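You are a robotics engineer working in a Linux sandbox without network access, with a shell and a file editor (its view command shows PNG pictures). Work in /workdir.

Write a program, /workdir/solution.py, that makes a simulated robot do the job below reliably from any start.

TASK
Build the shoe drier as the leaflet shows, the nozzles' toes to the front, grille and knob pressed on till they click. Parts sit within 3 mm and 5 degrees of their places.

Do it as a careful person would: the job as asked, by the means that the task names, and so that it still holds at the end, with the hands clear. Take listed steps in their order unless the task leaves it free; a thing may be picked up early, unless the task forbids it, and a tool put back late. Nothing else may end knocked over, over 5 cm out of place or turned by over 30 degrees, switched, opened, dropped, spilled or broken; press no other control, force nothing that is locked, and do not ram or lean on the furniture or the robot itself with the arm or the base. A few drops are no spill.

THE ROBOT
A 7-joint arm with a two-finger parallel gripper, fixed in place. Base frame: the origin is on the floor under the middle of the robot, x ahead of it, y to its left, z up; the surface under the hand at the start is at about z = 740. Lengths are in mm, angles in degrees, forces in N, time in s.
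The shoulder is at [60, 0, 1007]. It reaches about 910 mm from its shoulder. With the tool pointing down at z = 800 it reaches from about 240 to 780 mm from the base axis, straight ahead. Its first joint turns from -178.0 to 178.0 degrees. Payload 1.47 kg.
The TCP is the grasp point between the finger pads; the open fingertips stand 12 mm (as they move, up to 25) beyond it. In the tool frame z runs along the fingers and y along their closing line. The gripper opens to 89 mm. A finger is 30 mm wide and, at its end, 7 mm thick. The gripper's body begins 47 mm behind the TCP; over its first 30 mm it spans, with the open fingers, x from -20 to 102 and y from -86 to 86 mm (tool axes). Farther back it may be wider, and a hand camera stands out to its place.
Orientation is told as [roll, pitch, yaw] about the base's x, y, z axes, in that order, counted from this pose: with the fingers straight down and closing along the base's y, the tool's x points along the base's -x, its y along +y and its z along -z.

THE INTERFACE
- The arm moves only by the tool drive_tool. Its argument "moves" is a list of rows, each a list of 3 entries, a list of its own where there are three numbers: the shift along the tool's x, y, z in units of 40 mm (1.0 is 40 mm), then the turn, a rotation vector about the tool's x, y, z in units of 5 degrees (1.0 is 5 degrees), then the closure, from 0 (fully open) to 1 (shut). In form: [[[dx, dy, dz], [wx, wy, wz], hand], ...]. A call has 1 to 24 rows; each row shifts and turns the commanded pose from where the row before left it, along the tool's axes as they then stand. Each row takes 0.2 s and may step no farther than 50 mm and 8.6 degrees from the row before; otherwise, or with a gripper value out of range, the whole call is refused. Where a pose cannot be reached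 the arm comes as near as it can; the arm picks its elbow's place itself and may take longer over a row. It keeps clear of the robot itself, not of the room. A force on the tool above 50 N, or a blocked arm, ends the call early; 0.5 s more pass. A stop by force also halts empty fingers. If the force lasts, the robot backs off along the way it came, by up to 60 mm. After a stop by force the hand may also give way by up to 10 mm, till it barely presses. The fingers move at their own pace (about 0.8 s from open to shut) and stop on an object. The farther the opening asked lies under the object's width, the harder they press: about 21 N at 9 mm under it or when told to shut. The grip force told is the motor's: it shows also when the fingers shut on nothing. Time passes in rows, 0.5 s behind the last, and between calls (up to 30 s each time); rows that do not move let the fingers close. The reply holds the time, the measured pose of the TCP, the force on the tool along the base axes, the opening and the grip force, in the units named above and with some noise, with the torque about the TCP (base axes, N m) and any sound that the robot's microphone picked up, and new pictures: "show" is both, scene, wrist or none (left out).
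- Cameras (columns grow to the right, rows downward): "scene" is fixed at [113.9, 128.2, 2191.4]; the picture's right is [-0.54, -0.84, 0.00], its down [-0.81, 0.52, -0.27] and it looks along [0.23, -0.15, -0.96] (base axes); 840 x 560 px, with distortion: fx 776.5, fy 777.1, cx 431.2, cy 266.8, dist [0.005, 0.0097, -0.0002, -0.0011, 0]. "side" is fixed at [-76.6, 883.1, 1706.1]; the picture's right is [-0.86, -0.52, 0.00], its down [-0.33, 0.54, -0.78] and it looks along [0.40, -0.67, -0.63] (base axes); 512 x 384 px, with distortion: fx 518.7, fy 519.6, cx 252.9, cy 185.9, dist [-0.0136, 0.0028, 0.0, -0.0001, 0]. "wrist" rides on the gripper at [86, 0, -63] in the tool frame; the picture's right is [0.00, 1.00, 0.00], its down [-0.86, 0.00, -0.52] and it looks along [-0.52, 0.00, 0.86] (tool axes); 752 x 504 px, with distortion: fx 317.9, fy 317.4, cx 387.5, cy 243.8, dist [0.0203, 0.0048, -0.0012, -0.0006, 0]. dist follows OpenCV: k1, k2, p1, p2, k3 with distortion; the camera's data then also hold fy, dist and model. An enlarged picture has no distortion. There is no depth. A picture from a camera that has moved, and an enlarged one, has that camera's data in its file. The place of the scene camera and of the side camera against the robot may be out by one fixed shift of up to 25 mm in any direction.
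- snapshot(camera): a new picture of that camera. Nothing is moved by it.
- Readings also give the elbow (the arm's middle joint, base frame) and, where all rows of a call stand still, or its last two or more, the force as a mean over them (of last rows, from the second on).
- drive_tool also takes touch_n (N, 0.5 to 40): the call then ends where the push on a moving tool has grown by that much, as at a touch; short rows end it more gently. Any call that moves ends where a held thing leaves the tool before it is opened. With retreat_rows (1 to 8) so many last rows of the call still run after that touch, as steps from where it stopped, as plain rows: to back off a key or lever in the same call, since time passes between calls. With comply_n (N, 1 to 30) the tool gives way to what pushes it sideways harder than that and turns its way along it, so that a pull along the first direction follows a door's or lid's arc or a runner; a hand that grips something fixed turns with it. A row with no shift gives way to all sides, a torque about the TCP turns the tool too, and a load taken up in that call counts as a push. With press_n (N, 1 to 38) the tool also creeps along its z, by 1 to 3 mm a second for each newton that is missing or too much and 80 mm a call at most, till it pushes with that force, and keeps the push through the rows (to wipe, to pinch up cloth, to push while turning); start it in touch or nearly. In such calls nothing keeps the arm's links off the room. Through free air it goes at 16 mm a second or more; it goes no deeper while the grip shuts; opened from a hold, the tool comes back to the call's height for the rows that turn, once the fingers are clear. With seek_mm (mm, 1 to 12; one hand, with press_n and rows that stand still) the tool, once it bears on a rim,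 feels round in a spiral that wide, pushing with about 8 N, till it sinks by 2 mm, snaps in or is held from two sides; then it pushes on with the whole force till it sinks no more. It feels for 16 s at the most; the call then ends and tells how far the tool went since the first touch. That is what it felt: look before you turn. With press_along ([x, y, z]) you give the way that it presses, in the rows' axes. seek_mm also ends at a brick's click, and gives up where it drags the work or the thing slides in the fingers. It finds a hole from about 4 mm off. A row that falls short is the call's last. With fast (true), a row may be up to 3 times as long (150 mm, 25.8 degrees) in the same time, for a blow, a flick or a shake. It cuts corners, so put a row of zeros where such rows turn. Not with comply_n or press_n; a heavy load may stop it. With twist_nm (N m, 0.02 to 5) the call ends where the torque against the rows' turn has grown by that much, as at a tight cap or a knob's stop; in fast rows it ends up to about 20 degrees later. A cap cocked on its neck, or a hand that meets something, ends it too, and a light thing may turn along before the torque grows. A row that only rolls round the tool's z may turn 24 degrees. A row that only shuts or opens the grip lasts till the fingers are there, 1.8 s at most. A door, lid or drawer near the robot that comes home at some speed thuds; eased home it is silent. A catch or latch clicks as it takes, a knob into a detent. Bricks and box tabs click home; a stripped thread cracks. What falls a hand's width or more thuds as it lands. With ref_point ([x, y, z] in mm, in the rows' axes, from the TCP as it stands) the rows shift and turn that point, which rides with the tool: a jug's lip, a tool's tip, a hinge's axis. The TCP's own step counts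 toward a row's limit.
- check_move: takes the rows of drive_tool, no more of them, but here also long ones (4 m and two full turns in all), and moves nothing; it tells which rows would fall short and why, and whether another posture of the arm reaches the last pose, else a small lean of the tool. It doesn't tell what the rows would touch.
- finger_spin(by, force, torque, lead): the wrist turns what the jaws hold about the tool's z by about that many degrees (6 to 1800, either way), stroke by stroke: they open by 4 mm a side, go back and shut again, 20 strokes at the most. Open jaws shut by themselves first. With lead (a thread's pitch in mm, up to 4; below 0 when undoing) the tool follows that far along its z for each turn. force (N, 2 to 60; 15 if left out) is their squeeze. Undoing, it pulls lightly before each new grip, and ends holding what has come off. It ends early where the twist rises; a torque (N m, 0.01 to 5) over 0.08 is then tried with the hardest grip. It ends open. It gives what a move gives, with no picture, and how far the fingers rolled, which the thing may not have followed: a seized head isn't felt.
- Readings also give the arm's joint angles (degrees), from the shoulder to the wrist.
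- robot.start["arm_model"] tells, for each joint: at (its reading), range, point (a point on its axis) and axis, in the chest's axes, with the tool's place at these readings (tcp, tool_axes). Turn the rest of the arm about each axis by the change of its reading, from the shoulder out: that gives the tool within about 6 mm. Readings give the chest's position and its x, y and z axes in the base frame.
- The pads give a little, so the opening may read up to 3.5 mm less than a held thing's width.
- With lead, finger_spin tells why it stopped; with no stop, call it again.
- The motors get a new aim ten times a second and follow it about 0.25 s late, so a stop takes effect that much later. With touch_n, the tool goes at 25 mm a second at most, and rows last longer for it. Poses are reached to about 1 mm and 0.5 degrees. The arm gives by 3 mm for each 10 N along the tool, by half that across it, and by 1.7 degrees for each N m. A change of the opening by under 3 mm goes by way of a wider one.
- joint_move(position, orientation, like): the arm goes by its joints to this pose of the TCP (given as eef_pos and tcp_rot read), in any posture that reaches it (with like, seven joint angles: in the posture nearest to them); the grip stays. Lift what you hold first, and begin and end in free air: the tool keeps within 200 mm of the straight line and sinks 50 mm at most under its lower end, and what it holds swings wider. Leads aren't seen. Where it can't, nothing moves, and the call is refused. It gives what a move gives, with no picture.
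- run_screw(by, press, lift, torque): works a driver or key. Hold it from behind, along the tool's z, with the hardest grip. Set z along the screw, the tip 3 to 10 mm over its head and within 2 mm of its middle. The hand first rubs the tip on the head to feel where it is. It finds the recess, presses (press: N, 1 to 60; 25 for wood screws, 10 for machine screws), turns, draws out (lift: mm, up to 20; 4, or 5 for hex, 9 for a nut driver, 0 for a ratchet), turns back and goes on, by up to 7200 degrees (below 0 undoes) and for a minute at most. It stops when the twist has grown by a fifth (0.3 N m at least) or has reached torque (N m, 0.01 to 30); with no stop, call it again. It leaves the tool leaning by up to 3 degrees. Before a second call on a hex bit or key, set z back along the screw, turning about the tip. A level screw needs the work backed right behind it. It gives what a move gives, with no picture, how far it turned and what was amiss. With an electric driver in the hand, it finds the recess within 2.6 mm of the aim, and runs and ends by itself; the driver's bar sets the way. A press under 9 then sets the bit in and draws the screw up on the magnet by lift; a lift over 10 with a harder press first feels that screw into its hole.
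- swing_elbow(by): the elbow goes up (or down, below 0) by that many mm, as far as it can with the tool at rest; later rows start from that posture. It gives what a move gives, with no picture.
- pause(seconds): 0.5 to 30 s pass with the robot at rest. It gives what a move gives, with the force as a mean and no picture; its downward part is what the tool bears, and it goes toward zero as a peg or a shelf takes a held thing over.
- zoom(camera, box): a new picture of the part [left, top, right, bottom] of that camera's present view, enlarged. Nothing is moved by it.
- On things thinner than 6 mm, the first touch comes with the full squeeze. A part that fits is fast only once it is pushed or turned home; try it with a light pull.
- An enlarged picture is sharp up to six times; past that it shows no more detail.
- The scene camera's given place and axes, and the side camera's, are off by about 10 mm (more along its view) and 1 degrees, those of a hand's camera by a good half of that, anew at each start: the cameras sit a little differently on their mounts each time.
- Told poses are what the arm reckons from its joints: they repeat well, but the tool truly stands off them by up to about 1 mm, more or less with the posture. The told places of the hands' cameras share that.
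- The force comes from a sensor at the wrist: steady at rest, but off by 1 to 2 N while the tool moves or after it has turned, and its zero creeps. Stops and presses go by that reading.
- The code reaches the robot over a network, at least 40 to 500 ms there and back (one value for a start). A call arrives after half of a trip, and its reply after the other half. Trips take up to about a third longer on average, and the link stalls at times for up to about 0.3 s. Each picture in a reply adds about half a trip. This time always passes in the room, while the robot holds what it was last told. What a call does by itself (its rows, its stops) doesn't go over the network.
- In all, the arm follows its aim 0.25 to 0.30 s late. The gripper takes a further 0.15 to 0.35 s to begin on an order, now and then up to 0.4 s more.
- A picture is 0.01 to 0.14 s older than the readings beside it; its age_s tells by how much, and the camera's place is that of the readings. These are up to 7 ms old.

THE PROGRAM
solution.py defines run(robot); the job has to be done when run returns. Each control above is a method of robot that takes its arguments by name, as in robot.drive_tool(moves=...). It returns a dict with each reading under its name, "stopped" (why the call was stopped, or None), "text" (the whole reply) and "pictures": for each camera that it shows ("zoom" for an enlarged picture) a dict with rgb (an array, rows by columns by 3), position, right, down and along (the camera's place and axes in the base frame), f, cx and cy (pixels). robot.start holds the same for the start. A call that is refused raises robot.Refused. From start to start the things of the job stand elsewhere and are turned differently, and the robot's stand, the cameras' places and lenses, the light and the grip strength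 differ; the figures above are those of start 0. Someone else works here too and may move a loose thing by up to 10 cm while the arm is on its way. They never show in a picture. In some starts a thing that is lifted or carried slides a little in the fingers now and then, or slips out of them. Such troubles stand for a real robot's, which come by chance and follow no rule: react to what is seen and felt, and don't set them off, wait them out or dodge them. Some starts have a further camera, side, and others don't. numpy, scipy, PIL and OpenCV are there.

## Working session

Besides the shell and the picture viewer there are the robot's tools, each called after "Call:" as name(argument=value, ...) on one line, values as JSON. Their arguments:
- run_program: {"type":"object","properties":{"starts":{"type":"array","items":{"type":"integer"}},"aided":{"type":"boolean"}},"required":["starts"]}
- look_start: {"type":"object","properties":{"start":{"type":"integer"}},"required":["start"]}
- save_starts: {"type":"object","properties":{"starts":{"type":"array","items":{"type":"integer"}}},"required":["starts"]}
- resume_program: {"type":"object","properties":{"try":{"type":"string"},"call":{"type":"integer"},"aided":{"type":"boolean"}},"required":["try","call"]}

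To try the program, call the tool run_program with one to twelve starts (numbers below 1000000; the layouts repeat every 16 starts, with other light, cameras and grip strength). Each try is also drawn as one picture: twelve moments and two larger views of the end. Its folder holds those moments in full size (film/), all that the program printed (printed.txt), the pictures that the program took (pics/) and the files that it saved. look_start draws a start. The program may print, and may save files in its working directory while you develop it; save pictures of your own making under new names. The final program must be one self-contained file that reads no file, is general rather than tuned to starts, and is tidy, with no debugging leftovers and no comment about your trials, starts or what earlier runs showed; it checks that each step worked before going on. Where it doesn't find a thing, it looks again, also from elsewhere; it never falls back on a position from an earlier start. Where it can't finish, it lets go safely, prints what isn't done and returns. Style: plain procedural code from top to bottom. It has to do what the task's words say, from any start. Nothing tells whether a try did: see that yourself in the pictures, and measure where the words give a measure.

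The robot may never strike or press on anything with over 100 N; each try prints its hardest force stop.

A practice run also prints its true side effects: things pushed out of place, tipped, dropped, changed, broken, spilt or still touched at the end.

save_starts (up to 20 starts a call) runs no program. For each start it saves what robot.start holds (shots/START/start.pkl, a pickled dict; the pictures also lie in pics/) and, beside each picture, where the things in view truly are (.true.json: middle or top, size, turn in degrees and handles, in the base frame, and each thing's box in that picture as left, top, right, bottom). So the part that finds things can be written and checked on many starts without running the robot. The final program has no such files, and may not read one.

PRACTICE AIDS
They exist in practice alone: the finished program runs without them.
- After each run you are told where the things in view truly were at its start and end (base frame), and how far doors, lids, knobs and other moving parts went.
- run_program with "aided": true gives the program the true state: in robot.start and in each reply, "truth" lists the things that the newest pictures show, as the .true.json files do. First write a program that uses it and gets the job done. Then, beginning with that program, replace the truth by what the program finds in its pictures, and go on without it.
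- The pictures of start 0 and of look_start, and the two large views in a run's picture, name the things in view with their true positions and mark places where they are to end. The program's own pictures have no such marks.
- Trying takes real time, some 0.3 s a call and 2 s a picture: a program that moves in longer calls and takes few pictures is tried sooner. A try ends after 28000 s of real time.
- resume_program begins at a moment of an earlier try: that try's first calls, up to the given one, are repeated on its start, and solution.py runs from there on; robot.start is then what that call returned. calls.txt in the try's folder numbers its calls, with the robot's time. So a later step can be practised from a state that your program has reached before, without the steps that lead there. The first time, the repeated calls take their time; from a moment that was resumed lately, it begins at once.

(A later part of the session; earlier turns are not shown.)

```bash
cd /workdir && cat src/f_plan.py
```

```text
# ---------------------------------------------------------------- choosing grasps

MARGIN = 12     # the fingers open this much wider than the part
LIFT = 60       # length of the straight way to and from a grasp
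CELL, EXTENT = 2, np.array([[-420, -760], [520, 760]])

# How high over a part's foot the fingers' lowest corner may be, the better one first.
FINGER_HEIGHTS = {"filter": (7.5, 4), "grille": (6, 10), "cartridge": (19, 26), "knob": (3.5, 2.5),
                  "collar": (3, 5.5), "air tube": (55, 40), "riser": (36, 22), "nozzle": (20, 25)}

# A fallen part can be held from end to end; a nozzle also across its neck, from heel to toe or by the toe alone.
# For each such hold: its frame, its width, the step between its yaws and its flaw.
SIDE_HOLDS = {kind: [(turn("z", side) @ shift(0, 0, height / 2) @ turn("y", 90), round(height), 180, 4)
                     for side in range(0, 360 if kind in PERIODS else 1, 90)] for kind, height in HEIGHTS.items()}
SIDE_HOLDS["nozzle"] = ([(shift(0, 0, 11) @ turn("x", 180), 36, 30, 1), (HEAD @ shift(0, 0, -2), 75, 180, 3)]
                        + [(frame @ turn("zx", (90, side)), width, 180, 4) for side in (-90, 90)
                           for frame, width in ((shift(-6, 0, 31.5), 63), (HEAD @ shift(22, 0, 0), 25))])


def pinch(width, pitch, beyond):
    """A tool pose with the origin between the pads, whose corners go no more than `beyond` past it along x."""
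    short = max(12 * np.sin(np.radians(abs(pitch))) + 15.5 * np.cos(np.radians(pitch)) - beyond, 0)
    return (POINTING_DOWN @ shift(-np.sign(pitch) * short, 0, 0) @ turn("y", pitch)
            @ shift(0, 0, 12 - fingertip(width)))


def upright_holds(kind, pitch):
    """The ways to hold a part from its top or its foot: tool pose, width, family and flaw of each."""
    period, sizes, holds = PERIODS.get(kind, 15), np.ptp(skin(SHAPES[kind], 1), axis=0).round(), []
    yaws = range(0, 360, period // 2 if kind in PERIODS else period)
    for yaw, rank, over in itertools.product(yaws, (0, 1), (False, True)):
        width, depth = sizes[:2] if yaw % 180 else sizes[1::-1]
        height = (FINGER_HEIGHTS[kind][rank] + 12 * np.cos(np.radians(pitch))
                  + 15.5 * np.sin(np.radians(abs(pitch))))
        frame = shift(0, 0, HEIGHTS[kind] - height if over else height) @ turn("zx", (yaw, 180 * over))
        family = yaw % period, pitch, rank, over and kind not in TWO_ENDED
        if kind != "nozzle":
            # With a steep pitch the fingers stay short of the part's far side, on which it may be lying.
            beyond = min(depth / 2 - 2.7, 10 if sizes[2] > 40 else 30) if abs(pitch) > 30 else 30
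            holds.append((frame @ pinch(width, pitch, beyond), width, family, rank + (width > depth)))
        elif not over:
            # The pads bear on both neck and head, best with the camera at the heel, where it sees the plug.
            holds.append((shift(-9, 0, 0) @ frame @ pinch(36, pitch, 30), 36, family, rank + 2 * (yaw != 0)))
    return holds


def fallen_holds(kind, pitch):
    """Further ways to hold a part that has fallen over, as far as they keep the fingers out of it."""
    holds = [(frame @ turn("z", yaw) @ pinch(width, pitch, 8.5), width, (yaw, pitch, 2 + rank, False), flaw)
             for rank, (frame, width, step, flaw) in enumerate(SIDE_HOLDS[kind]) for yaw in range(90, 450, step)]
    points = skin(SHAPES[kind], 4)
    return [hold for hold in holds if distance(placed(hold[0], finger_solids(hold[1])), points, 1).min() > -2.5]


def grasps_of(kind):
    """Tool poses in a part's frame. Those of one family hold the part alike."""
    pitches = [0] + [side * pitch for pitch in (12, 24, 35, 45, 55, 70, 90) for side in (-1, 1)]
    holds = [hold for pitch in pitches for hold in upright_holds(kind, pitch) + fallen_holds(kind, pitch)]
    poses, widths, families, flaws = map(np.array, zip(*holds))
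    return {"poses": poses, "widths": widths, "flaws": flaws + np.abs(families[:, 1]) / 45,
            "families": np.unique(families, axis=0, return_inverse=True)[1].ravel()}


GRASPS = {kind: grasps_of(kind) for kind in KIT}


def squared(kind, pose):
    """The pose of a round part, turned about its axis till its y is level."""
    if kind in PERIODS:
        return pose
    return pose @ turn("z", heading(pose[2, :3] + 0.03 * pose[0, :3]))


def backed(tools, length):
    """Tool poses drawn back upward, along the pads."""
    tools = np.array(tools)
    tools[..., :3, 3] += length * unit(UP - tools[..., 2:3, 1] * tools[..., :3, 1])
    return tools


def skyline(cell, but):
    """Maps of the height of all that is on the bench, widened by 4, 6, 10 and 16 mm."""
    floor = grid(*[range(low, high, CELL) for low, high in EXTENT.T], [-20])[:, :, 0]
    heights = np.full(floor.shape[:2], -10, np.float32)
    for body in placed(inv(cell["base"]), obstacles(cell, but)):
        middle, extent = body["pose"][:2, 3] - EXTENT[0], np.abs(body["pose"][:2, :3]) @ body["half"]
        window = tuple(slice(max(int(low / CELL), 0), max(int(high / CELL) + 2, 0))
                       for low, high in zip(middle - extent, middle + extent))
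        first, last = crossing(body, floor[window], floor[window] + 1000 * UP)
        heights[window] = np.maximum(heights[window], np.where(last > first, 1000 * last - 20, -10))
    return [cv2.dilate(heights, cv2.getStructuringElement(cv2.MORPH_ELLIPSE, (size, size)))
            for size in (5, 7, 11, 17)]


def headroom(cell, maps, points):
    """How high the points are over each of the maps."""
    points = apply(inv(cell["base"]), points)
    cells = np.clip((points[..., :2] - EXTENT[0]) / CELL + 0.5, 0, np.array(maps[0].shape) - 1).astype(int)
    return np.array([points[..., 2] - heights[cells[..., 0], cells[..., 1]] for heights in maps])


def efforts(cell, maps, tools, widths):
    """What each tool pose costs in lean, twist and closeness to things; infinite where it won't do."""
    lean = np.degrees(np.arccos(np.clip(-tools[:, 2, 2], -1, 1)))
    cost = np.full(len(tools), np.inf)
    for width in set(widths):
        index = np.flatnonzero((widths == width) & (lean < 60) & (np.abs(tools[:, 2, 1]) < 0.5))
        if not len(index):
            continue
        joints, free = postures(cell, tools[index])
        free &= postures(cell, backed(tools[index], LIFT))[1]
        free &= distance(obstacles(cell), arm_balls(cell, joints), 70).min(1) > 60
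        shut, wide = finger_solids(width), finger_solids(min(width + MARGIN, FULL_WIDTH))
        tips, rest = skin(shut[::6] + wide[::6], 5), skin(wide[1:6] + wide[7:] + body_solids(), 9)
        closeness = np.zeros(len(index))
        for points, clearance, least in ((tips, 1.2, 0), (rest, 5, 1)):
            points = np.hstack([swept(backed(tools[index], back), points) for back in (0, LIFT / 2)])
            hits = headroom(cell, maps[least:], points).min(-1) < clearance
            free &= ~hits[0]
            closeness += hits.sum(0)
        strain = (joints[:, 6] / 110) ** 2 + (joints[:, 4] / 60) ** 2 + (lean[index] / 35) ** 2
        cost[index] = np.where(free, strain + 0.7 * closeness, np.inf)
    return cost


def grasp_efforts(cell, maps, kind, pose):
    grasps = GRASPS[kind]
    return efforts(cell, maps, squared(kind, pose) @ grasps["poses"], grasps["widths"]) + grasps["flaws"] / 2


def transfer(kind, here, there):
    """For each grasp, the cost of taking a part with it at one pose and leaving it at another."""
    families = GRASPS[kind]["families"]
    least = np.full(families.max() + 1, np.inf)
    np.minimum.at(least, families, there)
    return here + least[families]


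def free_spots(cell, part):
    """A few roomy places on the mat, within easy reach."""
    points = apply(cell["base"], grid(range(-160, 61, 10), range(-360, 361, 10), [10]).reshape(-1, 3))
    things = [body for body in obstacles(cell, [part]) if body["pose"][2, 3] > cell["base"][2, 3]]
    room = distance(things, points, 110)
    merit, spots = np.where(room > 45, room - 0.15 * np.abs(norm(points[:, :2], axis=1) - 560), -np.inf), []
    while len(spots) < 3 and np.isfinite(merit.max()):
        spots.append(points[merit.argmax()] - 10 * UP)
        merit[norm(points - spots[-1], axis=1) < 120] = -np.inf
    return spots


def way_stations(cell, part, stance):
    """Poses in which the part can be set down for a while."""
    kind, others = part["kind"], obstacles(cell, [part])
    poses = [shift(*spot) @ turn("z", heading(spot)) @ pose
             for spot in free_spots(cell, part) for pose in attitudes(kind, stance, 45)]
    return [pose for pose in poses if distance(others, apply(pose, SKINS[kind]) + 12 * UP, 15).min() > 10]


def misgivings(cell, tools):
    """An extra cost for grasps like those that have failed."""
    return sum(2 * close(tool, tools, 25, 35) for tool in cell["failed"])


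def plan(cell, part, goal, stops):
    """The first move of the best way to the goal by so many stops at most: a grasp, and the stop if any."""
    kind, maps = part["kind"], skyline(cell, [part])
    grasps = GRASPS[kind]
    here = grasp_efforts(cell, maps, kind, part["pose"])
    here += misgivings(cell, squared(kind, part["pose"]) @ grasps["poses"])
    poses = [goal]
    if stops and np.isfinite(here.min()):
        poses += way_stations(cell, part, "standing") + (way_stations(cell, part, "lying") if stops > 1 else [])
    there = [grasp_efforts(cell, maps, kind, pose) for pose in poses]
    to_go = [0] + [np.inf] * (len(poses) - 1)
    for _ in range(stops):
        onward = np.min([cost + rest for cost, rest in zip(there, to_go)], axis=0)
        to_go = [0] + [transfer(kind, cost, onward).min() + 3 for cost in there[1:]]
    costs = np.array([transfer(kind, here, cost) + rest for cost, rest in zip(there, to_go)])
    stop, best = np.unravel_index(costs.argmin(), costs.shape)
    return {"cost": costs.min(), "part": part, "grasp": grasps["poses"][best], "width": grasps["widths"][best],
            "stations": [poses[stop]] if stop else []}


def pinches(cell, maps, frame, points):
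    """A few ways to pinch the points with the tool turned like the frame: tool pose, width and flaw of each."""
    points, sides = apply(inv(frame), points), np.full((2, 64, 64), -99, np.float32)
    for side, sign in zip(sides, (1, -1)):
        np.maximum.at(side, tuple(np.int32(points[:, ::2].T / 2 + 32.5)), np.float32(sign * points[:, 1]))
    # For each place of the fingertips: where the two pads would touch, and the most that lies right between them.
    x, z = np.mgrid[-64:64:2, -64:64:2]
    left, right, thickness = [np.maximum.accumulate(cv2.dilate(side, np.ones((15, 1))), axis=1)
                              for side in (*sides, sides.sum(0))]
    slant = np.maximum(*[cv2.morphologyEx(side, cv2.MORPH_GRADIENT, np.ones((3, 3))) for side in (left, right)])
    skew = left + right - thickness
    firm = (thickness > 12) & (thickness < 86) & (slant < 2) & (skew < 1) & (z < points[:, 2].min() + 45)
    tips, widths = np.stack([x, (left - right) / 2, z], -1)[firm], (left + right)[firm].astype(float).round()
    flaws = (slant + skew + (np.abs(x) + np.abs(z - 10)) / 30)[firm]
    outer = np.outer(np.minimum(widths + MARGIN, FULL_WIDTH) / 2, (0, 1, 0))
    corners = np.array([tips + side * outer + (edge, side * out, -back) for edge in (-15, 0, 15) for side in (-1, 1)
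                        for out, back in ((-MARGIN / 2, 0), (7, 0), (12, 17), (19, 38), (34, 50))])
    order = np.argsort(flaws)
    order = order[headroom(cell, maps[:1], apply(frame, corners))[0].min(0)[order] > 1.2]
    return [(frame @ shift(*tips[i] - fingertip(widths[i]) * UP), widths[i], flaws[i])
            for i in order[::len(order) // 3 + 1]]


def extraction(cell, part):
    """A move that takes a part by any pinch that fits, and leaves it where there is more room."""
    kind, maps, holds = part["kind"], skyline(cell, [part]), []
    pose = squared(kind, part["pose"])
    points, facing = apply(pose, skin(SHAPES[kind], 1.2)), heading(pose[:3, 0 if abs(pose[2, 2]) > 0.9 else 2])
    for yaw, roll, pitch in itertools.product(range(0, 360, 10), range(-24, 25, 12), range(-40, 41, 20)):
        frame = turn("z", facing + yaw) @ POINTING_DOWN @ turn("XY", (roll, pitch))
        holds += pinches(cell, maps, moved_to(frame, middle_of(kind, pose)), points)
    stations = [station for stance in ("standing", "lying") for station in way_stations(cell, part, stance)
                if norm(middle_of(kind, station) - middle_of(kind, pose)) > 50]
    if not (holds and stations):
        return {"cost": np.inf}
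    tools, widths, flaws = map(np.array, zip(*holds))
    costs = efforts(cell, maps, tools, widths) + flaws + misgivings(cell, tools)
    best = costs.argmin()
    return {"cost": costs[best], "part": part, "grasp": inv(pose) @ tools[best], "width": widths[best],
            "stations": stations}


def best_plan(cell, parts, goal):
    """The next move that brings one of the parts toward the goal, or makes room for that; or None."""
    for stops in (0, 1, 3):
        plans = [way for way in (plan(cell, part, goal, stops) for part in parts) if np.isfinite(way["cost"])]
        if plans:
            # A tube that lies needs the arm low, so it goes before the drier has grown.
            return min(plans, key=lambda way: (way["part"]["kind"] != "air tube" or way["part"]["pose"][2, 2] > 0.5,
                                               way["cost"]))
    near = [(-norm(other["pose"][:3, 3] - part["pose"][:3, 3]), other)
            for part in parts for other in cell["parts"] if other["place"] is None]
    ways = (extraction(cell, other) for nearness, other in ranked(near) if nearness > -140)
    return next((way for way in ways if np.isfinite(way["cost"])), None)
```

```bash
cd /workdir && cat src/g_act.py
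```

```text
# ---------------------------------------------------------------- keeping track of the parts

def forget(cell, part):
    cell["parts"] = [other for other in cell["parts"] if other is not part]


def all_known(cell):
    return not any(missing(cell, kind) for kind in KIT)


def review(cell, views):
    """Forget the loose parts that the views should show and don't. True if all are still there."""
    count = len(cell["parts"])
    for part in cell["parts"]:
        kind, pose, others = part["kind"], part["pose"], obstacles(cell, [part])
        near = best_views(views, middle_of(kind, pose), others, 3)
        if part["place"] is None and edge_match(kind, pose, near, others)[1] > 45:
            if likeness(kind, pose, near, others) < 0.45 and fitted(kind, pose, near, others, 1.5)[0] < 0.42:
                trace("GONE", kind, pose[:3, 3], likeness(kind, pose, near, others), shot(near[0], [(kind, pose)], others))
                forget(cell, part)
    return len(cell["parts"]) == count


def survey(cell):
    """Look over the bench for the parts that are not known, from elsewhere if some don't show."""
    set_width(cell, FULL_WIDTH)
    views = []
    for aside, height, least in ((0, 380, 0.5), (-100, 310, 0.45), (100, 310, 0.4)):
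        views += bench_views(cell, aside, height)
        if not cell["parts"]:
            find_leaflet(cell, views)
        review(cell, views)
        find_parts(cell, views, least)
        trace("SURVEY", len(views), {kind: missing(cell, kind) for kind in KIT if missing(cell, kind)})
        if all_known(cell):
            return


def look_round(cell, point):
    """Bring what is known up to date: round a point first, over the whole bench if need be."""
    set_width(cell, FULL_WIDTH)
    views = views_round(cell, point, 90, 330)
    review(cell, views)
    find_in_seat(cell, views)
    if not all_known(cell):
        find_parts(cell, views)
    trace("ROUND", len(views), {kind: missing(cell, kind) for kind in KIT if missing(cell, kind)})
    if not all_known(cell):
        survey(cell)


def unspun(kind, pose, like):
    """The pose of a round part, turned about its axis to be nearest to another."""
    return pose if kind in PERIODS else moved_to(swing(like[:3, 2], pose[:3, 2]) @ like, pose[:3, 3])


def upended(kind, pose):
    return pose @ shift(0, 0, HEIGHTS[kind]) @ turn("x", 180)


def twins(kind, pose):
    """The poses in which a part looks the same as in this one."""
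    pose = squared(kind, pose)
    ends = [pose, upended(kind, pose)] if kind in TWO_ENDED else [pose]
    return np.array([end @ turn("z", yaw) for end in ends for yaw in range(0, 360, PERIODS.get(kind, 15))])


def offset(part, goal):
    """How far a part is from a goal, in mm and in degrees."""
    kind, pose = part["kind"], part["pose"]
    return (norm(middle_of(kind, pose) - middle_of(kind, goal)),
            min(norm(spin_of(inv(twin) @ unspun(kind, pose, twin))) for twin in twins(kind, goal)))


def see_part(cell, part, earlier=()):
    """Measure a part from where the hand is, helped by earlier views. If it isn't there, it is forgotten."""
    kind, pose, others = part["kind"], part["pose"], obstacles(cell, [part])
    view = take_view(cell, middle_of(kind, pose), 75)
    seen = fitted(kind, pose, [view, *earlier], others, 2)[1]
    seen = refine(kind, seen, [view], (1, 1, 0, 0, 0, 1), others=others)
    score = likeness(kind, seen, [view], others)
    trace("see", kind, score, seen[:3, 3] - pose[:3, 3], angle_between(seen[:3, 2], pose[:3, 2]), shot(view, [(kind, seen)]))
    part["pose"] = unspun(kind, seen, pose)
    if score < 0.5:
        forget(cell, part)
    return score >= 0.5


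# Only the marks on one end tell the top of these parts from the foot. That share of them has to show.
MARK_SHARES = {"filter": 0.4, "grille": 0.72, "cartridge": 0.3, "knob": 0.5}


def right_way_round(cell, part):
    """Look at an end of a part for its marks. If they belie the part's pose, it is upended and False is given."""
    kind, believed, others = part["kind"], part["pose"], obstacles(cell, [part])
    if kind not in MARK_SHARES:
        return True
    marks = np.concatenate(MARKS[kind])
    marks = marks[marks[:, 0, 2] == marks[0, 0, 2]]
    for marked, plain in itertools.permutations([believed, upended(kind, believed)]):
        end = apply(marked, marks[:, 0].mean(0))
        outward = unit(end - middle_of(kind, marked))
        for view in look(cell, end, end + 280 * unit(outward + UP), 50) if outward[2] > -0.3 else []:
            (score, seen), (other_score, _) = (fitted(kind, pose, [view], others, 2) for pose in (marked, plain))
            _, pixels, normals = in_sight(apply(seen, marks), view, view["fingers"] + others)
            trace("end", kind, score, other_score, len(pixels) / len(marks), angle_between(view["pose"][:3, 3] - end, outward), shot(view, [(kind, seen)], others))
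            if (max(score, other_score) > 0.5 and len(pixels) > len(marks) / 2
                    and angle_between(view["pose"][:3, 3] - end, outward) < 62):
                share = (edge_gaps(view, pixels, normals) < 0.8 * pixels_per_mm(view, end)).mean()
                part["pose"] = marked if share > MARK_SHARES[kind] else plain
                trace("marks", kind, share, "same" if part["pose"] is believed else "NO: other way round")
                return part["pose"] is believed
    return True


# ---------------------------------------------------------------- taking a part

def holding(cell):
    return -6 < cell["reply"]["width"] - cell["span"] < 4


def let_go(cell):
    set_width(cell, max(cell["span"], cell["reply"]["width"]) + MARGIN)
    cell["held"] = None
    drive(cell, [backed(cell["tool"], LIFT)], step=15)


def views_before(cell, part, grasp):
    """A view of a part from above; and one from aside, to tell its height, if the close look won't be aslant."""
    middle = middle_of(part["kind"], part["pose"])
    camera = backed(squared(part["kind"], part["pose"]) @ grasp, LIFT) @ CAMERA
    views = look(cell, middle, middle + 320 * UP)
    if angle_between(camera[:3, 3] - middle, UP) < 18:
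        views += look(cell, middle, middle + 240 * UP + 190 * unit(np.cross(UP, middle)), 90)
    return views


def pick(cell, way, views):
    """Look at the part from close by, take it and lift it. True if it is in the hand."""
    part, grasp, cell["span"] = way["part"], way["grasp"], way["width"]
    part["pose"], cell["width"] = squared(part["kind"], part["pose"]), min(cell["span"] + MARGIN, FULL_WIDTH)
    planned = part["pose"] @ grasp
    cell["failed"].append(planned)
    if not (travel(cell, backed(planned, LIFT)) and see_part(cell, part, views)):
        return False
    goal = part["pose"] @ grasp
    if close(goal, planned, 5, 8):
        free = postures(cell, [goal, backed(goal, LIFT)], WRIST_REACH + 6)[1].all()
    else:
        free = np.isfinite(efforts(cell, skyline(cell, [part]), goal[None], np.array([cell["span"]]))[0])
    if not free:
        trace("NO: the part is not as planned")
        return False
    drive(cell, [backed(goal, LIFT - 15)], step=15)
    if not drive(cell, [goal], step=5, touch_n=6) and norm((goal - cell["tool"])[:3, 3]) > 2:
        drive(cell, [backed(goal, LIFT)], step=15)
        return False
    set_width(cell, cell["span"] - 12)
    stand(cell, 2)
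    miss = inv(cell["tool"]) @ goal
    trace("closed", cell["reply"]["width"], cell["span"], miss[:3, 3], spin_of(miss), cell["reply"]["force"], cell["reply"]["gripper_force"])
    cell["held"] = part
    cell["grip"] = shift(miss[0, 3], 0, miss[2, 3]) @ turn("y", spin_of(miss)[1]) @ inv(grasp)
    if holding(cell) and drive(cell, [backed(cell["tool"], LIFT)], step=12) and holding(cell):
        cell["failed"].pop()
        return True
    let_go(cell)
    return False


def see_grip(cell):
    """Measure how the part sits between the pads. False if it doesn't show there."""
    kind, others, fits = cell["held"]["kind"], obstacles(cell), []
    view = take_view(cell, middle_of(kind, cell["tool"] @ cell["grip"]), 18 + norm(np.ptp(SKINS[kind], axis=0)) / 2)
    tool = cell["tool"]
    for slide, swivel in ((0.2, 0), (1.5, 0), (5, 0), (10, 0), (6, -20), (6, 20), (6, -45), (6, 45)):
        spread = slide, 0.6, slide, 0.5, 2 * slide, 0.5
        fit = search(kind, tool @ turn("y", swivel) @ cell["grip"], [view], spread, tool, others)
        fit = refine(kind, fit, [view], spread, tool, others, (4, 3, 2))
        fits.append((likeness(kind, fit, [view], others) - 0.025 * np.sqrt(slide) - 0.002 * abs(swivel), fit))
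        if len(fits) > 2 and ranked(fits)[0][0] > (0.8 if slide == 5 else 0.55):
            break
    score, fit = ranked(fits)[0]
    trace("grip", kind, [f[0] for f in fits], (inv(tool) @ fit)[:3, 3] - cell["grip"][:3, 3], spin_of(inv(tool) @ fit @ inv(cell["grip"])), shot(view, [(kind, fit)]))
    if score > 0.45:
        cell["grip"] = unspun(kind, inv(tool) @ fit, cell["grip"])
    return score > 0.45


# ---------------------------------------------------------------- leaving a part

# The opening with which the fingertips press on a part; they are shut for the others.
PRESS_WIDTHS = {"collar": 41, "air tube": 22, "riser": 22}


def see_seat(cell, place):
    """Where the seat is, as seen from the same place as the part that is to go there; or None."""
    view, held = take_view(cell), placed(cell["tool"] @ cell["grip"], SHAPES[cell["held"]["kind"]])
    goal = seat_pose(cell, place)
    if SEATS[place]["kind"] in ("riser", "nozzle"):
        mouth = goal[:3, 3] + SEATS[place]["depth"] * UP
        under = min((part for part in cell["parts"] if part["place"] is not None),
                    key=lambda part: norm(apply(part["pose"], HEIGHTS[part["kind"]] * UP) - mouth))
        kind, pose, others = under["kind"], seat_pose(cell, under["place"]), obstacles(cell, [under]) + held
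        # A tube has play; aiming between where it is and where it belongs keeps the stack straight.
        spread, weight = (1.5, 1.5, 0.3, 0.1, 0.1, 0), 0.6
    else:
        kind, pose, spread, weight = "base", cell["base"], (1.5, 1.5, 0.7, 0.15, 0.15, 0.4), 1
        others = held + [body for part in cell["parts"] if part is not cell["held"]
                         for body in placed(part["pose"], SHAPES[part["kind"]])]
    seen = refine(kind, search(kind, pose, [view], spread, others=others), [view], spread, others=others)
    share, count = edge_match(kind, seen, [view], others)
    trace("seat", kind, share, count, (seen @ inv(pose) @ goal - goal)[:3, 3], spin_of(seen @ inv(pose)), shot(view, [(kind, seen)], others))
    # The less of it is in sight, the less this one look counts against what was known before.
    weight *= np.clip((share * count - 45) / 45, 0, 1)
    return between(goal, seen @ inv(pose) @ goal, weight) if share > 0.4 or count < 70 else None


def best_tool(cell, goals):
    """The easiest tool pose that has the held part in one of the goal poses, or None."""
    maps, tools = skyline(cell, []), np.reshape(goals, (-1, 4, 4)) @ inv(cell["grip"])
    for allowance in (1, 3):
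        cost = efforts(cell, maps, shift(0, 0, allowance) @ tools, np.full(len(tools), cell["span"]))
        if np.isfinite(cost).any():
            return tools[(cost - close(cell["tool"], tools, 90, 20)).argmin()]
    return None


def carry(cell, goals, height):
    """Bring the held part over one of the goal poses, and give that pose; or None."""
    for _ in range(3):
        tool = best_tool(cell, goals)
        if tool is None:
            trace("NO TOOL")
            return None
        goal, over = tool @ cell["grip"], shift(0, 0, height) @ tool
        arrived = drive(cell, [over], step=15) if close(cell["tool"], over, 40, 25) else travel(cell, over)
        if not (arrived and holding(cell) and see_grip(cell)):
            return None
        if close(tool, goal @ inv(cell["grip"]), 4, 5):
            return goal
    return None


def lower(cell, goal, depth):
    """Lower the held part to the goal till it bears. Gives how far above the goal it stopped."""
    tool = goal @ inv(cell["grip"])
    if drive(cell, [shift(0, 0, depth + 12) @ tool, shift(0, 0, depth + 3) @ tool], step=5, touch_n=8):
        drive(cell, [shift(0, 0, -3.5) @ tool], step=1.6, touch_n=6)
    trace("lowered", (cell["tool"] - tool)[:3, 3], cell["reply"]["force"], bool(cell["reply"]["stopped"]))
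    return height_over(cell, goal)


def height_over(cell, goal):
    return (cell["tool"] @ cell["grip"] - goal)[2, 3]


def put_down(cell, stations):
    """Leave the held part on the mat in one of these poses. True if it is seen to rest there."""
    part = cell["held"]
    goal = carry(cell, [twins(part["kind"], pose) for pose in stations], 35)
    if goal is None or lower(cell, goal, 3) > 6 or not holding(cell):
        return False
    part["pose"] = goal
    let_go(cell)
    return see_part(cell, part)


def press_home(cell, part, force):
    """Press on the top of a part, from the pose over it in which the hand is."""
    kind, start = part["kind"], cell["tool"]
    set_width(cell, PRESS_WIDTHS.get(kind, 0))
    tips = apply(start, skin(finger_solids(cell["width"]), 5))
    top = middle_of(kind, part["pose"]) + HEIGHTS[kind] / 2 * UP
    if kind == "nozzle":
        top = apply(part["pose"], (-17, 0, 58))
    tool = shift(*(top - tips[tips[:, 2] < tips[:, 2].min() + 3].mean(0))) @ start
    if drive(cell, [shift(0, 0, 6) @ tool], step=5, touch_n=6):
        drive(cell, [shift(0, 0, -12) @ tool], step=1.2, touch_n=force)
    trace("pressed", (cell["tool"] - tool)[:3, 3], cell["reply"]["force"], bool(cell["reply"]["stopped"]))
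    drive(cell, [shift(0, 0, 10) @ tool, start], step=8)
    set_width(cell, cell["span"] + MARGIN)


def insert(cell, place):
    """Guide the held part into its seat. Gives the seat's pose if the part went all the way in."""
    kind, depth = SEATS[place]["kind"], SEATS[place]["depth"]
    expected = seat_pose(cell, place)
    for attempt in range(3):
        goal = carry(cell, twins(kind, expected), depth + 35)
        seen = None if goal is None else see_seat(cell, place)
        if seen is None:
            return None
        goal, cell["clicked"] = seen @ inv(expected) @ goal, False
        if lower(cell, goal, depth) > 4 and attempt and holding(cell):
            stand(cell, 8, press_n=8, seek_mm=3, press_along=(-cell["tool"][2, :3]).tolist())
            trace("sought", height_over(cell, goal))
        if not holding(cell):
            return None
        if height_over(cell, goal) < (6 if kind in CLICKING else 3) or cell["clicked"]:
            return seen
        drive(cell, [shift(0, 0, depth + 35 - height_over(cell, goal)) @ cell["tool"]], step=8)
    return None


def fit_on(cell, place):
    """Put the held part on the drier. True if it is seen to sit there, and has clicked if it should."""
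    part, goal = cell["held"], insert(cell, place)
    if goal is None:
        return False
    part["pose"] = goal
    let_go(cell)
    for force in (8, 14, 22, None):
        if not see_part(cell, part):
            return False
        gap, angle = offset(part, goal)
        trace("LEFT", place, gap, angle)
        if gap < 3 and angle < 4 and (cell["clicked"] or part["kind"] not in CLICKING):
            part.update(place=place, pose=goal)
            return True
        if gap > 10 or angle > 20 or not force:
            return False
        press_home(cell, part, force)
        part["pose"] = goal


def free_hand(cell):
    """Set down whatever the hand still holds, and forget where that part was."""
    part = cell["held"]
    if part and holding(cell):
        drive(cell, [shift(0, 0, 15) @ cell["tool"]], step=10)
        for stance in ("standing", "lying"):
            if cell["held"] and holding(cell):
                put_down(cell, way_stations(cell, part, stance))
    if cell["held"] and holding(cell):
        # How it sits in the fingers is not known, so the mat is found by touch.
        for spot in free_spots(cell, part):
            tool = moved_to(turn("z", heading(spot) + 180) @ POINTING_DOWN, spot + 20 * UP)
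            if travel(cell, shift(0, 0, 110) @ tool):
                drive(cell, [tool], step=4, touch_n=4)
                break
    if cell["held"]:
        let_go(cell)
        forget(cell, part)


# ---------------------------------------------------------------- the job

def new_cell(robot):
    """All that is known of the robot and the bench. The base's pose is added once it has been found."""
    chest = shift(*robot.start["chest position"])
    chest[:3, :3] = Rotation.from_matrix(np.transpose(robot.start["chest axes"])).as_matrix()
    cell = {
        "robot": robot, "arm": robot.start["arm_model"], "chest": chest,
        "width": FULL_WIDTH,        # the opening that the fingers were last told
        "bias": np.zeros(3),        # added to the tool's readings
        "mount": np.eye(4),         # the hand camera's true pose against its told one
        "white": np.ones(3),        # the colour of the light
        "leaflet": shift(150, 0, -10) @ turn("y", -58),     # kept clear of until it has been measured
        "parts": [],                # each with its kind, its pose and the number of its seat, once it is in one
        "held": None,               # the part in the hand; "grip" is its pose there and "span" its width
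        "failed": [],               # tool poses of grasps that came to nothing
        "clicked": False,
    }
    note(cell, robot.start)
    return cell


def advance(cell, place, looked_round):
    """Make one move toward filling a seat. True if the move came off."""
    kind, goal = SEATS[place]["kind"], seat_pose(cell, place)
    loose = [part for part in cell["parts"] if part["kind"] == kind and part["place"] is None]
    way = best_plan(cell, loose, goal)
    if way is None:
        trace("NO PLAN", place)
        for part in loose:
            forget(cell, part)
        look_round(cell, (loose[0]["pose"] if loose else goal)[:3, 3])
        return False
    part = way["part"]
    trace("PLAN", place, part["kind"], part["pose"][:3, 3], way["cost"], angle_between(way["grasp"][:3, 2], -UP), way["width"], len(way["stations"]))
    cell["width"] = FULL_WIDTH
    if not right_way_round(cell, part):
        return True
    views = views_before(cell, part, way["grasp"])
    done = (looked_round or review(cell, views)) and pick(cell, way, views) and see_grip(cell)
    if done:
        done = put_down(cell, way["stations"]) if way["stations"] else fit_on(cell, place)
    if not done:
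        trace("FAILED")
        free_hand(cell)
        look_round(cell, np.append(cell["tool"][:2, 3], cell["base"][2, 3]))
    return done


def inspect(cell):
    """Look at the drier from three sides for parts that have left it, and for nozzles that sit awry."""
    set_width(cell, FULL_WIDTH)
    views = views_round(cell, apply(cell["base"], (0, 0, 110)), 170, 300, 190)
    for part in cell["parts"]:
        kind, others = part["kind"], obstacles(cell, [part])
        if part["place"] is None:
            continue
        goal = seat_pose(cell, part["place"])
        if edge_match(kind, goal, views, others)[1] > 45:
            score, part["pose"] = fitted(kind, goal, views, others, 1.5)
            gap, angle = offset(part, goal)
            trace("INSPECT", part["place"], kind, spin_of(inv(goal) @ part["pose"]), score, gap, angle)
            if score < 0.3:
                forget(cell, part)
            elif kind == "nozzle" and (gap > 3 or angle > 4.5):
                part["place"] = None
    trace("views", [shot(view, [(part["kind"], part["pose"]) for part in cell["parts"]], obstacles(cell)) for view in views])


def build(cell):
    """Fill the seats in the leaflet's order, for as long as that gets on."""
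    moves, failures = np.zeros((2, len(SEATS)))
    survey(cell)
    done = True
    while empty_seats(cell):
        place = empty_seats(cell)[0]
        if moves[place] > 24 or failures[place] > 11:
            return
        moves[place] += 1
        done = advance(cell, place, looked_round=not done)
        failures[place] += not done
        if not empty_seats(cell) or not done and failures[place] == 3:
            inspect(cell)


def run(robot):
    """Build the drier, take the hand clear and say what is left undone."""
    cell = new_cell(robot)
    if not any(find_base(cell) and calibrate(cell) for _ in range(2)):
        print("Not done: the drier's base was not found, so nothing is built.")
        return
    try:
        build(cell)
    except robot.Refused as refusal:
        print("The robot refused a move:", refusal)
        free_hand(cell)
    drive(cell, [raised(cell, cell["tool"], cell["base"][2, 3] + 330)[0]])
    left = [SEATS[place]["kind"] for place in empty_seats(cell)]
    print("Not done, still to be fitted: " + ", ".join(left) if left else "The shoe drier is built.")
```

```bash
cd /workdir && sed -n 1,90p runs/038_start7051/replies.txt | cut -c1-330; head -90 runs/038_start7051/calls.txt | cut -c1-150; ls runs/038_start7051/pics | head -60
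```

```text
--- 1 drive_tool rows=1 {}
time: 471.8
eef_pos: [499.5, 218.2, 992.0]
tcp_rot: [-13.6, 21.8, -171.2]
force: [-0.9, 0.2, -0.3]
mean force: [-0.87, 0.16, -0.3]
torque: [-0.01, -0.13, -0.04]
width: 88.9
gripper_force: 0.0
joint angles: [24.0, -12.1, 0.4, 134.7, 13.5, 33.7, 3.3]
elbow: [51.0, -3.7, 1303.8]
joints allow a turn about the tool's z of: [180.0, -230.0]
chest position: [-0.1, 0.1, 1007.2]
chest axes: [[1.0, 0.0, 0.0], [0.0, 1.0, 0.0], [0.0, 0.0, 1.0]]
--- 2 drive_tool rows=1 {}
time: 472.8
eef_pos: [499.6, 218.2, 992.0]
tcp_rot: [-13.6, 21.8, -171.2]
force: [-0.8, 0.2, -0.3]
mean force: [-0.87, 0.13, -0.27]
torque: [-0.02, -0.12, -0.04]
width: 88.9
gripper_force: 0.2
joint angles: [24.0, -12.1, 0.4, 134.7, 13.5, 33.7, 3.3]
elbow: [51.0, -3.7, 1303.8]
joints allow a turn about the tool's z of: [180.0, -230.0]
chest position: [-0.1, 0.1, 1007.2]
chest axes: [[1.0, 0.0, 0.0], [0.0, 1.0, 0.0], [0.0, 0.0, 1.0]]
--- 3 drive_tool rows=1 {}
time: 473.9
eef_pos: [499.5, 218.2, 992.0]
tcp_rot: [-13.6, 21.8, -171.2]
force: [-0.8, 0.0, -0.3]
mean force: [-0.89, 0.1, -0.32]
torque: [0.01, -0.12, -0.03]
width: 88.9
gripper_force: 0.1
joint angles: [24.0, -12.1, 0.4, 134.7, 13.5, 33.7, 3.3]
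elbow: [51.0, -3.7, 1303.8]
joints allow a turn about the tool's z of: [180.0, -230.0]
chest position: [-0.1, 0.1, 1007.2]
chest axes: [[1.0, 0.0, 0.0], [0.0, 1.0, 0.0], [0.0, 0.0, 1.0]]
--- 4 joint_move rows=0 {'position': [424.0028055553907, -25.356384463069276, 1023.0542515242812], 'orientation': [14.200457222714405, 41.21907911697536, -126.56041721427917], 'like': [-14.748136853817558, -43.65521588169368, -3.4622432091437694, 156.9966392207314, 43.74398052785827, 45.213205491788635, -91.71013551168232]}
time: 476.7
eef_pos: [423.5, -25.1, 1023.2]
tcp_rot: [14.1, 41.2, -126.8]
force: [-0.7, -0.2, -0.5]
torque: [0.03, -0.1, -0.02]
width: 88.9
gripper_force: 0.1
joint angles: [-14.6, -43.9, -3.6, 157.1, 43.5, 45.2, -91.3]
elbow: [-101.0, 39.0, 1255.0]
chest position: [-0.1, 0.1, 1007.2]
chest axes: [[1.0, 0.0, 0.0], [0.0, 1.0, 0.0], [0.0, 0.0, 1.0]]
--- 5 drive_tool rows=1 {}
time: 477.7
eef_pos: [424.5, -25.9, 1023.4]
tcp_rot: [14.0, 41.2, -126.3]
force: [-0.9, 0.6, -0.3]
torque: [-0.05, -0.13, -0.09]
width: 88.9
gripper_force: 0.0
joint angles: [-14.4, -43.3, -4.0, 156.6, 43.3, 45.5, -91.8]
elbow: [-98.9, 37.1, 1256.1]
joints allow a turn about the tool's z of: [230.0, -160.0]
chest position: [-0.1, 0.1, 1007.2]
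chest axes: [[1.0, 0.0, 0.0], [0.0, 1.0, 0.0], [0.0, 0.0, 1.0]]
--- 6 zoom rows=0 {'camera': 'wrist', 'box': [0, 0, 752, 504]}
1.01 times; it has an f, cx and cy of its own
--- 7 drive_tool rows=1 {}
time: 479.3
eef_pos: [424.5, -26.0, 1023.5]
tcp_rot: [14.0, 41.2, -126.4]
force: [-0.7, 0.3, -0.5]
mean force: [-0.86, 0.33, -0.37]
torque: [-0.01, -0.13, -0.05]
width: 88.9
gripper_force: 0.2
joint angles: [-14.4, -43.3, -3.9, 156.6, 43.4, 45.5, -91.8]
elbow: [-98.9, 37.1, 1256.1]
joints allow a turn about the tool's z of: [230.0, -160.0]
chest position: [-0.1, 0.1, 1007.2]
chest axes: [[1.0, 0.0, 0.0], [0.0, 1.0, 0.0], [0.0, 0.0, 1.0]]
--- 8 joint_move rows=0 {'position': [451.4138189380655, 5.93464261313099, 1019.2948182833027], 'orientation': [4.656914782112087, 25.035374638180812, -145.47417903394395], 'like': [-2.4512795808363137, -33.725149309051936, -1.5436562962479545, 146.9931857307885, 15.092194866582638, 44.88551286092569, -46.04594118360307]}
time: 481.2
eef_pos: [452.0, 5.9, 1019.3]
tcp_rot: [4.8, 25.2, -145.5]
force: [-0.6, 0.0, -0.4]
torque: [0.01, -0.11, 0.0]
width: 88.9
1 3.9 s joint_move
2 4.1 s zoom
3 5.5 s drive_tool
4 7.0 s joint_move
5 8.0 s drive_tool
6 8.2 s zoom
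7 9.7 s drive_tool
8 11.8 s joint_move
9 12.8 s drive_tool
10 13.0 s zoom
11 14.4 s drive_tool
12 16.6 s joint_move
13 17.6 s drive_tool
14 17.9 s zoom
15 19.4 s drive_tool
16 22.4 s joint_move
17 23.4 s drive_tool
18 23.6 s zoom
19 25.1 s drive_tool
20 27.6 s joint_move
21 28.6 s drive_tool
22 28.8 s zoom
23 30.3 s drive_tool
24 31.9 s joint_move
25 32.9 s drive_tool
26 33.1 s zoom
27 34.5 s drive_tool
28 35.5 s drive_tool
29 38.1 s joint_move
30 39.1 s drive_tool
31 39.3 s zoom
32 40.6 s drive_tool
33 42.4 s joint_move
34 43.4 s drive_tool
35 43.6 s zoom
36 45.0 s drive_tool
37 46.8 s joint_move
38 47.8 s drive_tool
39 48.0 s zoom
40 49.4 s drive_tool
41 51.8 s joint_move
42 53.6 s drive_tool
43 53.8 s zoom
44 55.2 s drive_tool
45 57.0 s joint_move
46 58.6 s joint_move
47 59.6 s drive_tool
48 59.8 s zoom
49 61.2 s drive_tool
50 63.0 s joint_move
51 64.0 s drive_tool
52 64.2 s zoom
53 65.6 s drive_tool
54 67.5 s joint_move
55 68.4 s drive_tool
56 68.7 s zoom
57 70.0 s drive_tool
58 72.4 s joint_move
59 73.4 s drive_tool
60 73.6 s zoom
61 75.1 s drive_tool
62 77.3 s joint_move
63 79.1 s drive_tool
64 79.4 s zoom
65 80.7 s drive_tool
66 82.9 s joint_move
67 84.7 s drive_tool
68 84.9 s zoom
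69 116.1 s drive_tool
70 118.9 s joint_move
71 121.0 s joint_move
72 122.8 s drive_tool
73 123.1 s zoom
74 124.5 s drive_tool
75 125.6 s joint_move
76 126.6 s drive_tool
77 126.8 s zoom
78 129.0 s drive_tool
79 131.1 s joint_move
80 132.3 s drive_tool
81 132.5 s zoom
82 134.3 s drive_tool
83 136.9 s drive_tool
84 138.3 s drive_tool
85 139.5 s drive_tool
86 141.4 s drive_tool
87 141.7 s zoom
88 143.7 s drive_tool
89 146.9 s joint_move
90 148.2 s drive_tool
1000_zoom.json
1000_zoom.png
1005_zoom.json
1005_zoom.png
1011_zoom.json
1011_zoom.png
1015_zoom.json
1015_zoom.png
1016_zoom.json
1016_zoom.png
1021_zoom.json
1021_zoom.png
1026_zoom.json
1026_zoom.png
1030_zoom.json
1030_zoom.png
1036_zoom.json
1036_zoom.png
1040_zoom.json
1040_zoom.png
1041_zoom.json
1041_zoom.png
1046_zoom.json
1046_zoom.png
1051_zoom.json
1051_zoom.png
1056_zoom.json
1056_zoom.png
1062_zoom.json
1062_zoom.png
1066_zoom.json
1066_zoom.png
1067_zoom.json
1067_zoom.png
1072_zoom.json
1072_zoom.png
1076_zoom.json
1076_zoom.png
1080_zoom.json
1080_zoom.png
1086_zoom.json
1086_zoom.png
1090_zoom.json
1090_zoom.png
1091_zoom.json
1091_zoom.png
1096_zoom.json
1096_zoom.png
1100_zoom.json
1100_zoom.png
1104_zoom.json
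1104_zoom.png
1111_zoom.json
1111_zoom.png
1115_zoom.json
1115_zoom.png
1116_zoom.json
1116_zoom.png
1121_zoom.json
1121_zoom.png
```

```bash
cd /workdir && cat dev/off.py dev/resume.py dev/v2.py dev/build.sh dev/final.sh; ls dev
```

```text
from util import *
import time, os
for f in sorted(glob.glob('/workdir/src/[a-x]_*.py')): exec(compile(open(f).read(),f,'exec'))
SURVEYS={int(d.split('start')[1])%16:d for d in sorted(glob.glob('/workdir/runs/00[67]_start*'))}
def survey_data(s):
    d=SURVEYS[s]; cell=pickle.load(open(d+'/cell.pkl','rb'))
    views=[as_view(cell,load(f),89) for f in sorted(glob.glob(d+'/pics/*_zoom.png'))[-10:]]
    return cell,views
NAMES={'drip collar':'collar','air tube':'air tube','riser tube':'riser','nozzle':'nozzle','charcoal cartridge':'cartridge'}
def draw(view, items, scale=1, others=()):
    im=np.clip(view['image'][:,:,::-1],0,255).astype(np.uint8)
    im=cv2.resize(im,None,fx=scale,fy=scale,interpolation=cv2.INTER_CUBIC)
    for kind,pose in items:
        _,px,n=visible_edges(kind,pose,view,list(view['fingers'])+list(others))
        g=edge_gaps(view,px,n)
        for p,gg in zip(px,g): cv2.circle(im,tuple(np.round(((p+.5)*scale-.5)*16).astype(int).tolist()),12,(0,255,0) if gg<1.5 else (0,0,255),-1,cv2.LINE_AA,4)
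    return im
def state(run,n):
    run=run if run.startswith('/') else '/workdir/runs/'+run
    C=sorted(glob.glob(run+'/c[0-9]*.pkl')); Z=sorted(glob.glob(run+'/pics/*_zoom.png'),key=lambda f:int(os.path.basename(f).split('_')[0]))
    i=C.index(f'{run}/c{n:03d}.pkl'); cell=pickle.load(open(C[i],'rb'))
    return cell, as_view(cell,load(Z[i]),cell['reply']['width'])
def logged(run,word):
    return [(int(l.split()[0]),l) for l in open('/workdir/runs/'+run+'/log.txt') if word in l]
def zooms(run,a,b):
    return [n for n in sorted(int(os.path.basename(f)[1:-4]) for f in glob.glob('/workdir/runs/'+run+'/c[0-9]*.pkl')) if a<=n<=b]
def state(run,n):
    Z=sorted(glob.glob('/workdir/runs/'+run+'/pics/*_zoom.png'),key=lambda f:int(os.path.basename(f).split('_')[0]))
    cell=pickle.load(open(f'/workdir/runs/{run}/c{n:03d}.pkl','rb'))
    return cell, as_view(cell,load(Z[zooms(run,0,1e9).index(n)]),cell['reply']['width'])
def trace(*a): print(*[round(x,2) if isinstance(x,float) else x for x in a])
def shot(*a): return ''
# python dev/resume.py RUN call [python statement to fix up cell]
import sys, base64, json, glob, os
run,n=sys.argv[1],int(sys.argv[2]); os.system('sh /workdir/dev/build.sh')
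b=base64.b64encode(open(f'/workdir/runs/{run}/c{n:03d}.pkl','rb').read()).decode()
j=json.load(open(sorted(glob.glob(f'/workdir/runs/{run}/pics/*_wrist.json'))[0]))
open('/workdir/solution.py','a').write(f'''
import base64
def run(robot):
    spy = _Spy(robot); spy.start = {{"pictures": {{"wrist": {{"rgb": np.zeros((504, 752, 3)), "f": {j.get("f",j.get("fx"))}, "cx": {j["cx"]}, "cy": {j["cy"]}}}}}}}
    cell = _S["cell"] = _pickle.loads(base64.b64decode("{b}")); cell["robot"] = spy
    {sys.argv[3] if len(sys.argv)>3 else "pass"}
    global survey
    _survey = survey
    def survey(cell):
        global survey
        survey = _survey
    stand(cell); build(cell); print(empty_seats(cell))
''')
# python v2.py RUN picture-number kind : where the part was in the last close look, and where in the look-round after it
from off import *
import off
off.trace=lambda *a:None
def setup(d):
    Z=sorted(glob.glob(d+'/pics/*_zoom.png'),key=lambda f:int(os.path.basename(f).split('_')[0]))
    cell={'white':np.ones(3),'mount':np.eye(4),'tool':shift(400,0,1000),'parts':[],'held':None,'leaflet':shift(150,0,-10)@turn('y',-58)}
    it=iter(Z); off.take_view=lambda c,*a:as_view(c,load(next(it)),89); off.travel=off.swing_arm=lambda *a:True
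    off.postures=lambda *a:[[0]]; off.raised=lambda *a:[0]
    assert find_base(cell) and calibrate(cell)
    return cell,Z
for arg in sys.argv[1:]:
    run,n,kind=arg.split(':'); cell,Z=setup('/workdir/runs/'+run)
    i=[int(os.path.basename(f).split('_')[0]) for f in Z].index(int(n))
    for k in KIT: KIT[k]=0
    KIT[kind]=1 if kind in ('knob','filter','grille') else 4
    for name,fs in (('before',Z[i:i+2]),('after',Z[i+2:i+5])):
        cell['parts']=[]; views=[as_view(cell,load(f),89 if name=='after' else 60) for f in fs]; find_parts(cell,views,.6)
        print(run,kind,name,[(middle_of(kind,p['pose']).round().tolist(),round(p['pose'][2,2],2),[round(likeness(kind,p['pose'],[v],obstacles(cell,[p])),2) for v in views]) for p in cell['parts']])
#!/bin/sh
cd /workdir && cat src/[a-x]_*.py dev/tail.py > solution.py && python3 -c "import solution"
#!/bin/sh
cd /workdir && cat src/[a-x]_*.py | grep -v '^ *trace(' > solution.py && python3 -c "import solution" && rm -rf __pycache__; wc -l solution.py; grep -n "trace\|shot(" solution.py; awk 'length > 116 {print FILENAME": "FNR": "length": "$0}' solution.py
a.txt
b.txt
build.sh
cal.pkl
cal2.pkl
cell0.pkl
cell1.pkl
cell10.pkl
cell11.pkl
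cell12.pkl
cell13.pkl
cell14.pkl
cell15.pkl
cell2.pkl
cell3.pkl
cell4.pkl
cell5.pkl
cell6.pkl
cell7.pkl
cell8.pkl
cell9.pkl
cell_ud.pkl
d1.txt
d2.txt
drops
e1.py
e2.py
e3.py
ed.py
exp_holds.py
final.sh
final_024.py
final_034.py
lg.sh
lint.py
m1.py
m2.py
m3.py
m4.py
m5.py
m6.py
m7.py
m8.py
m9.py
meas.py
mo.py
mont.py
o1.png
o2.png
o2a.png
o2b.png
o2c.png
o_cartridge.png
o_knob.png
o_nozzle.png
o_riser.png
off.py
off_old.py
rep.py
resume.py
slides.py
sum.sh
t1.py
t10.py
t11.py
t12.py
t13.py
t14.py
t15.py
t16.py
t17.py
t18.py
t19.py
t2.py
t20.py
t21.py
t22.py
t23.py
t24.py
t25.py
t26.py
t27.py
t28.py
t29.py
t3.py
t30.py
t31.py
t32.py
t33.py
t34.py
t35.py
t36.py
t37.py
t38.py
t39.py
t4.py
t40.py
t41.py
t42.py
t43.py
t5.py
t6.py
t6_old.py
t7.py
t8.py
t9.py
tail.py
util.py
v1.py
v2.py
v3.py
v4.py
v5.py
v6.py
x1.py
x2.py
x3.py
xlib.py
```

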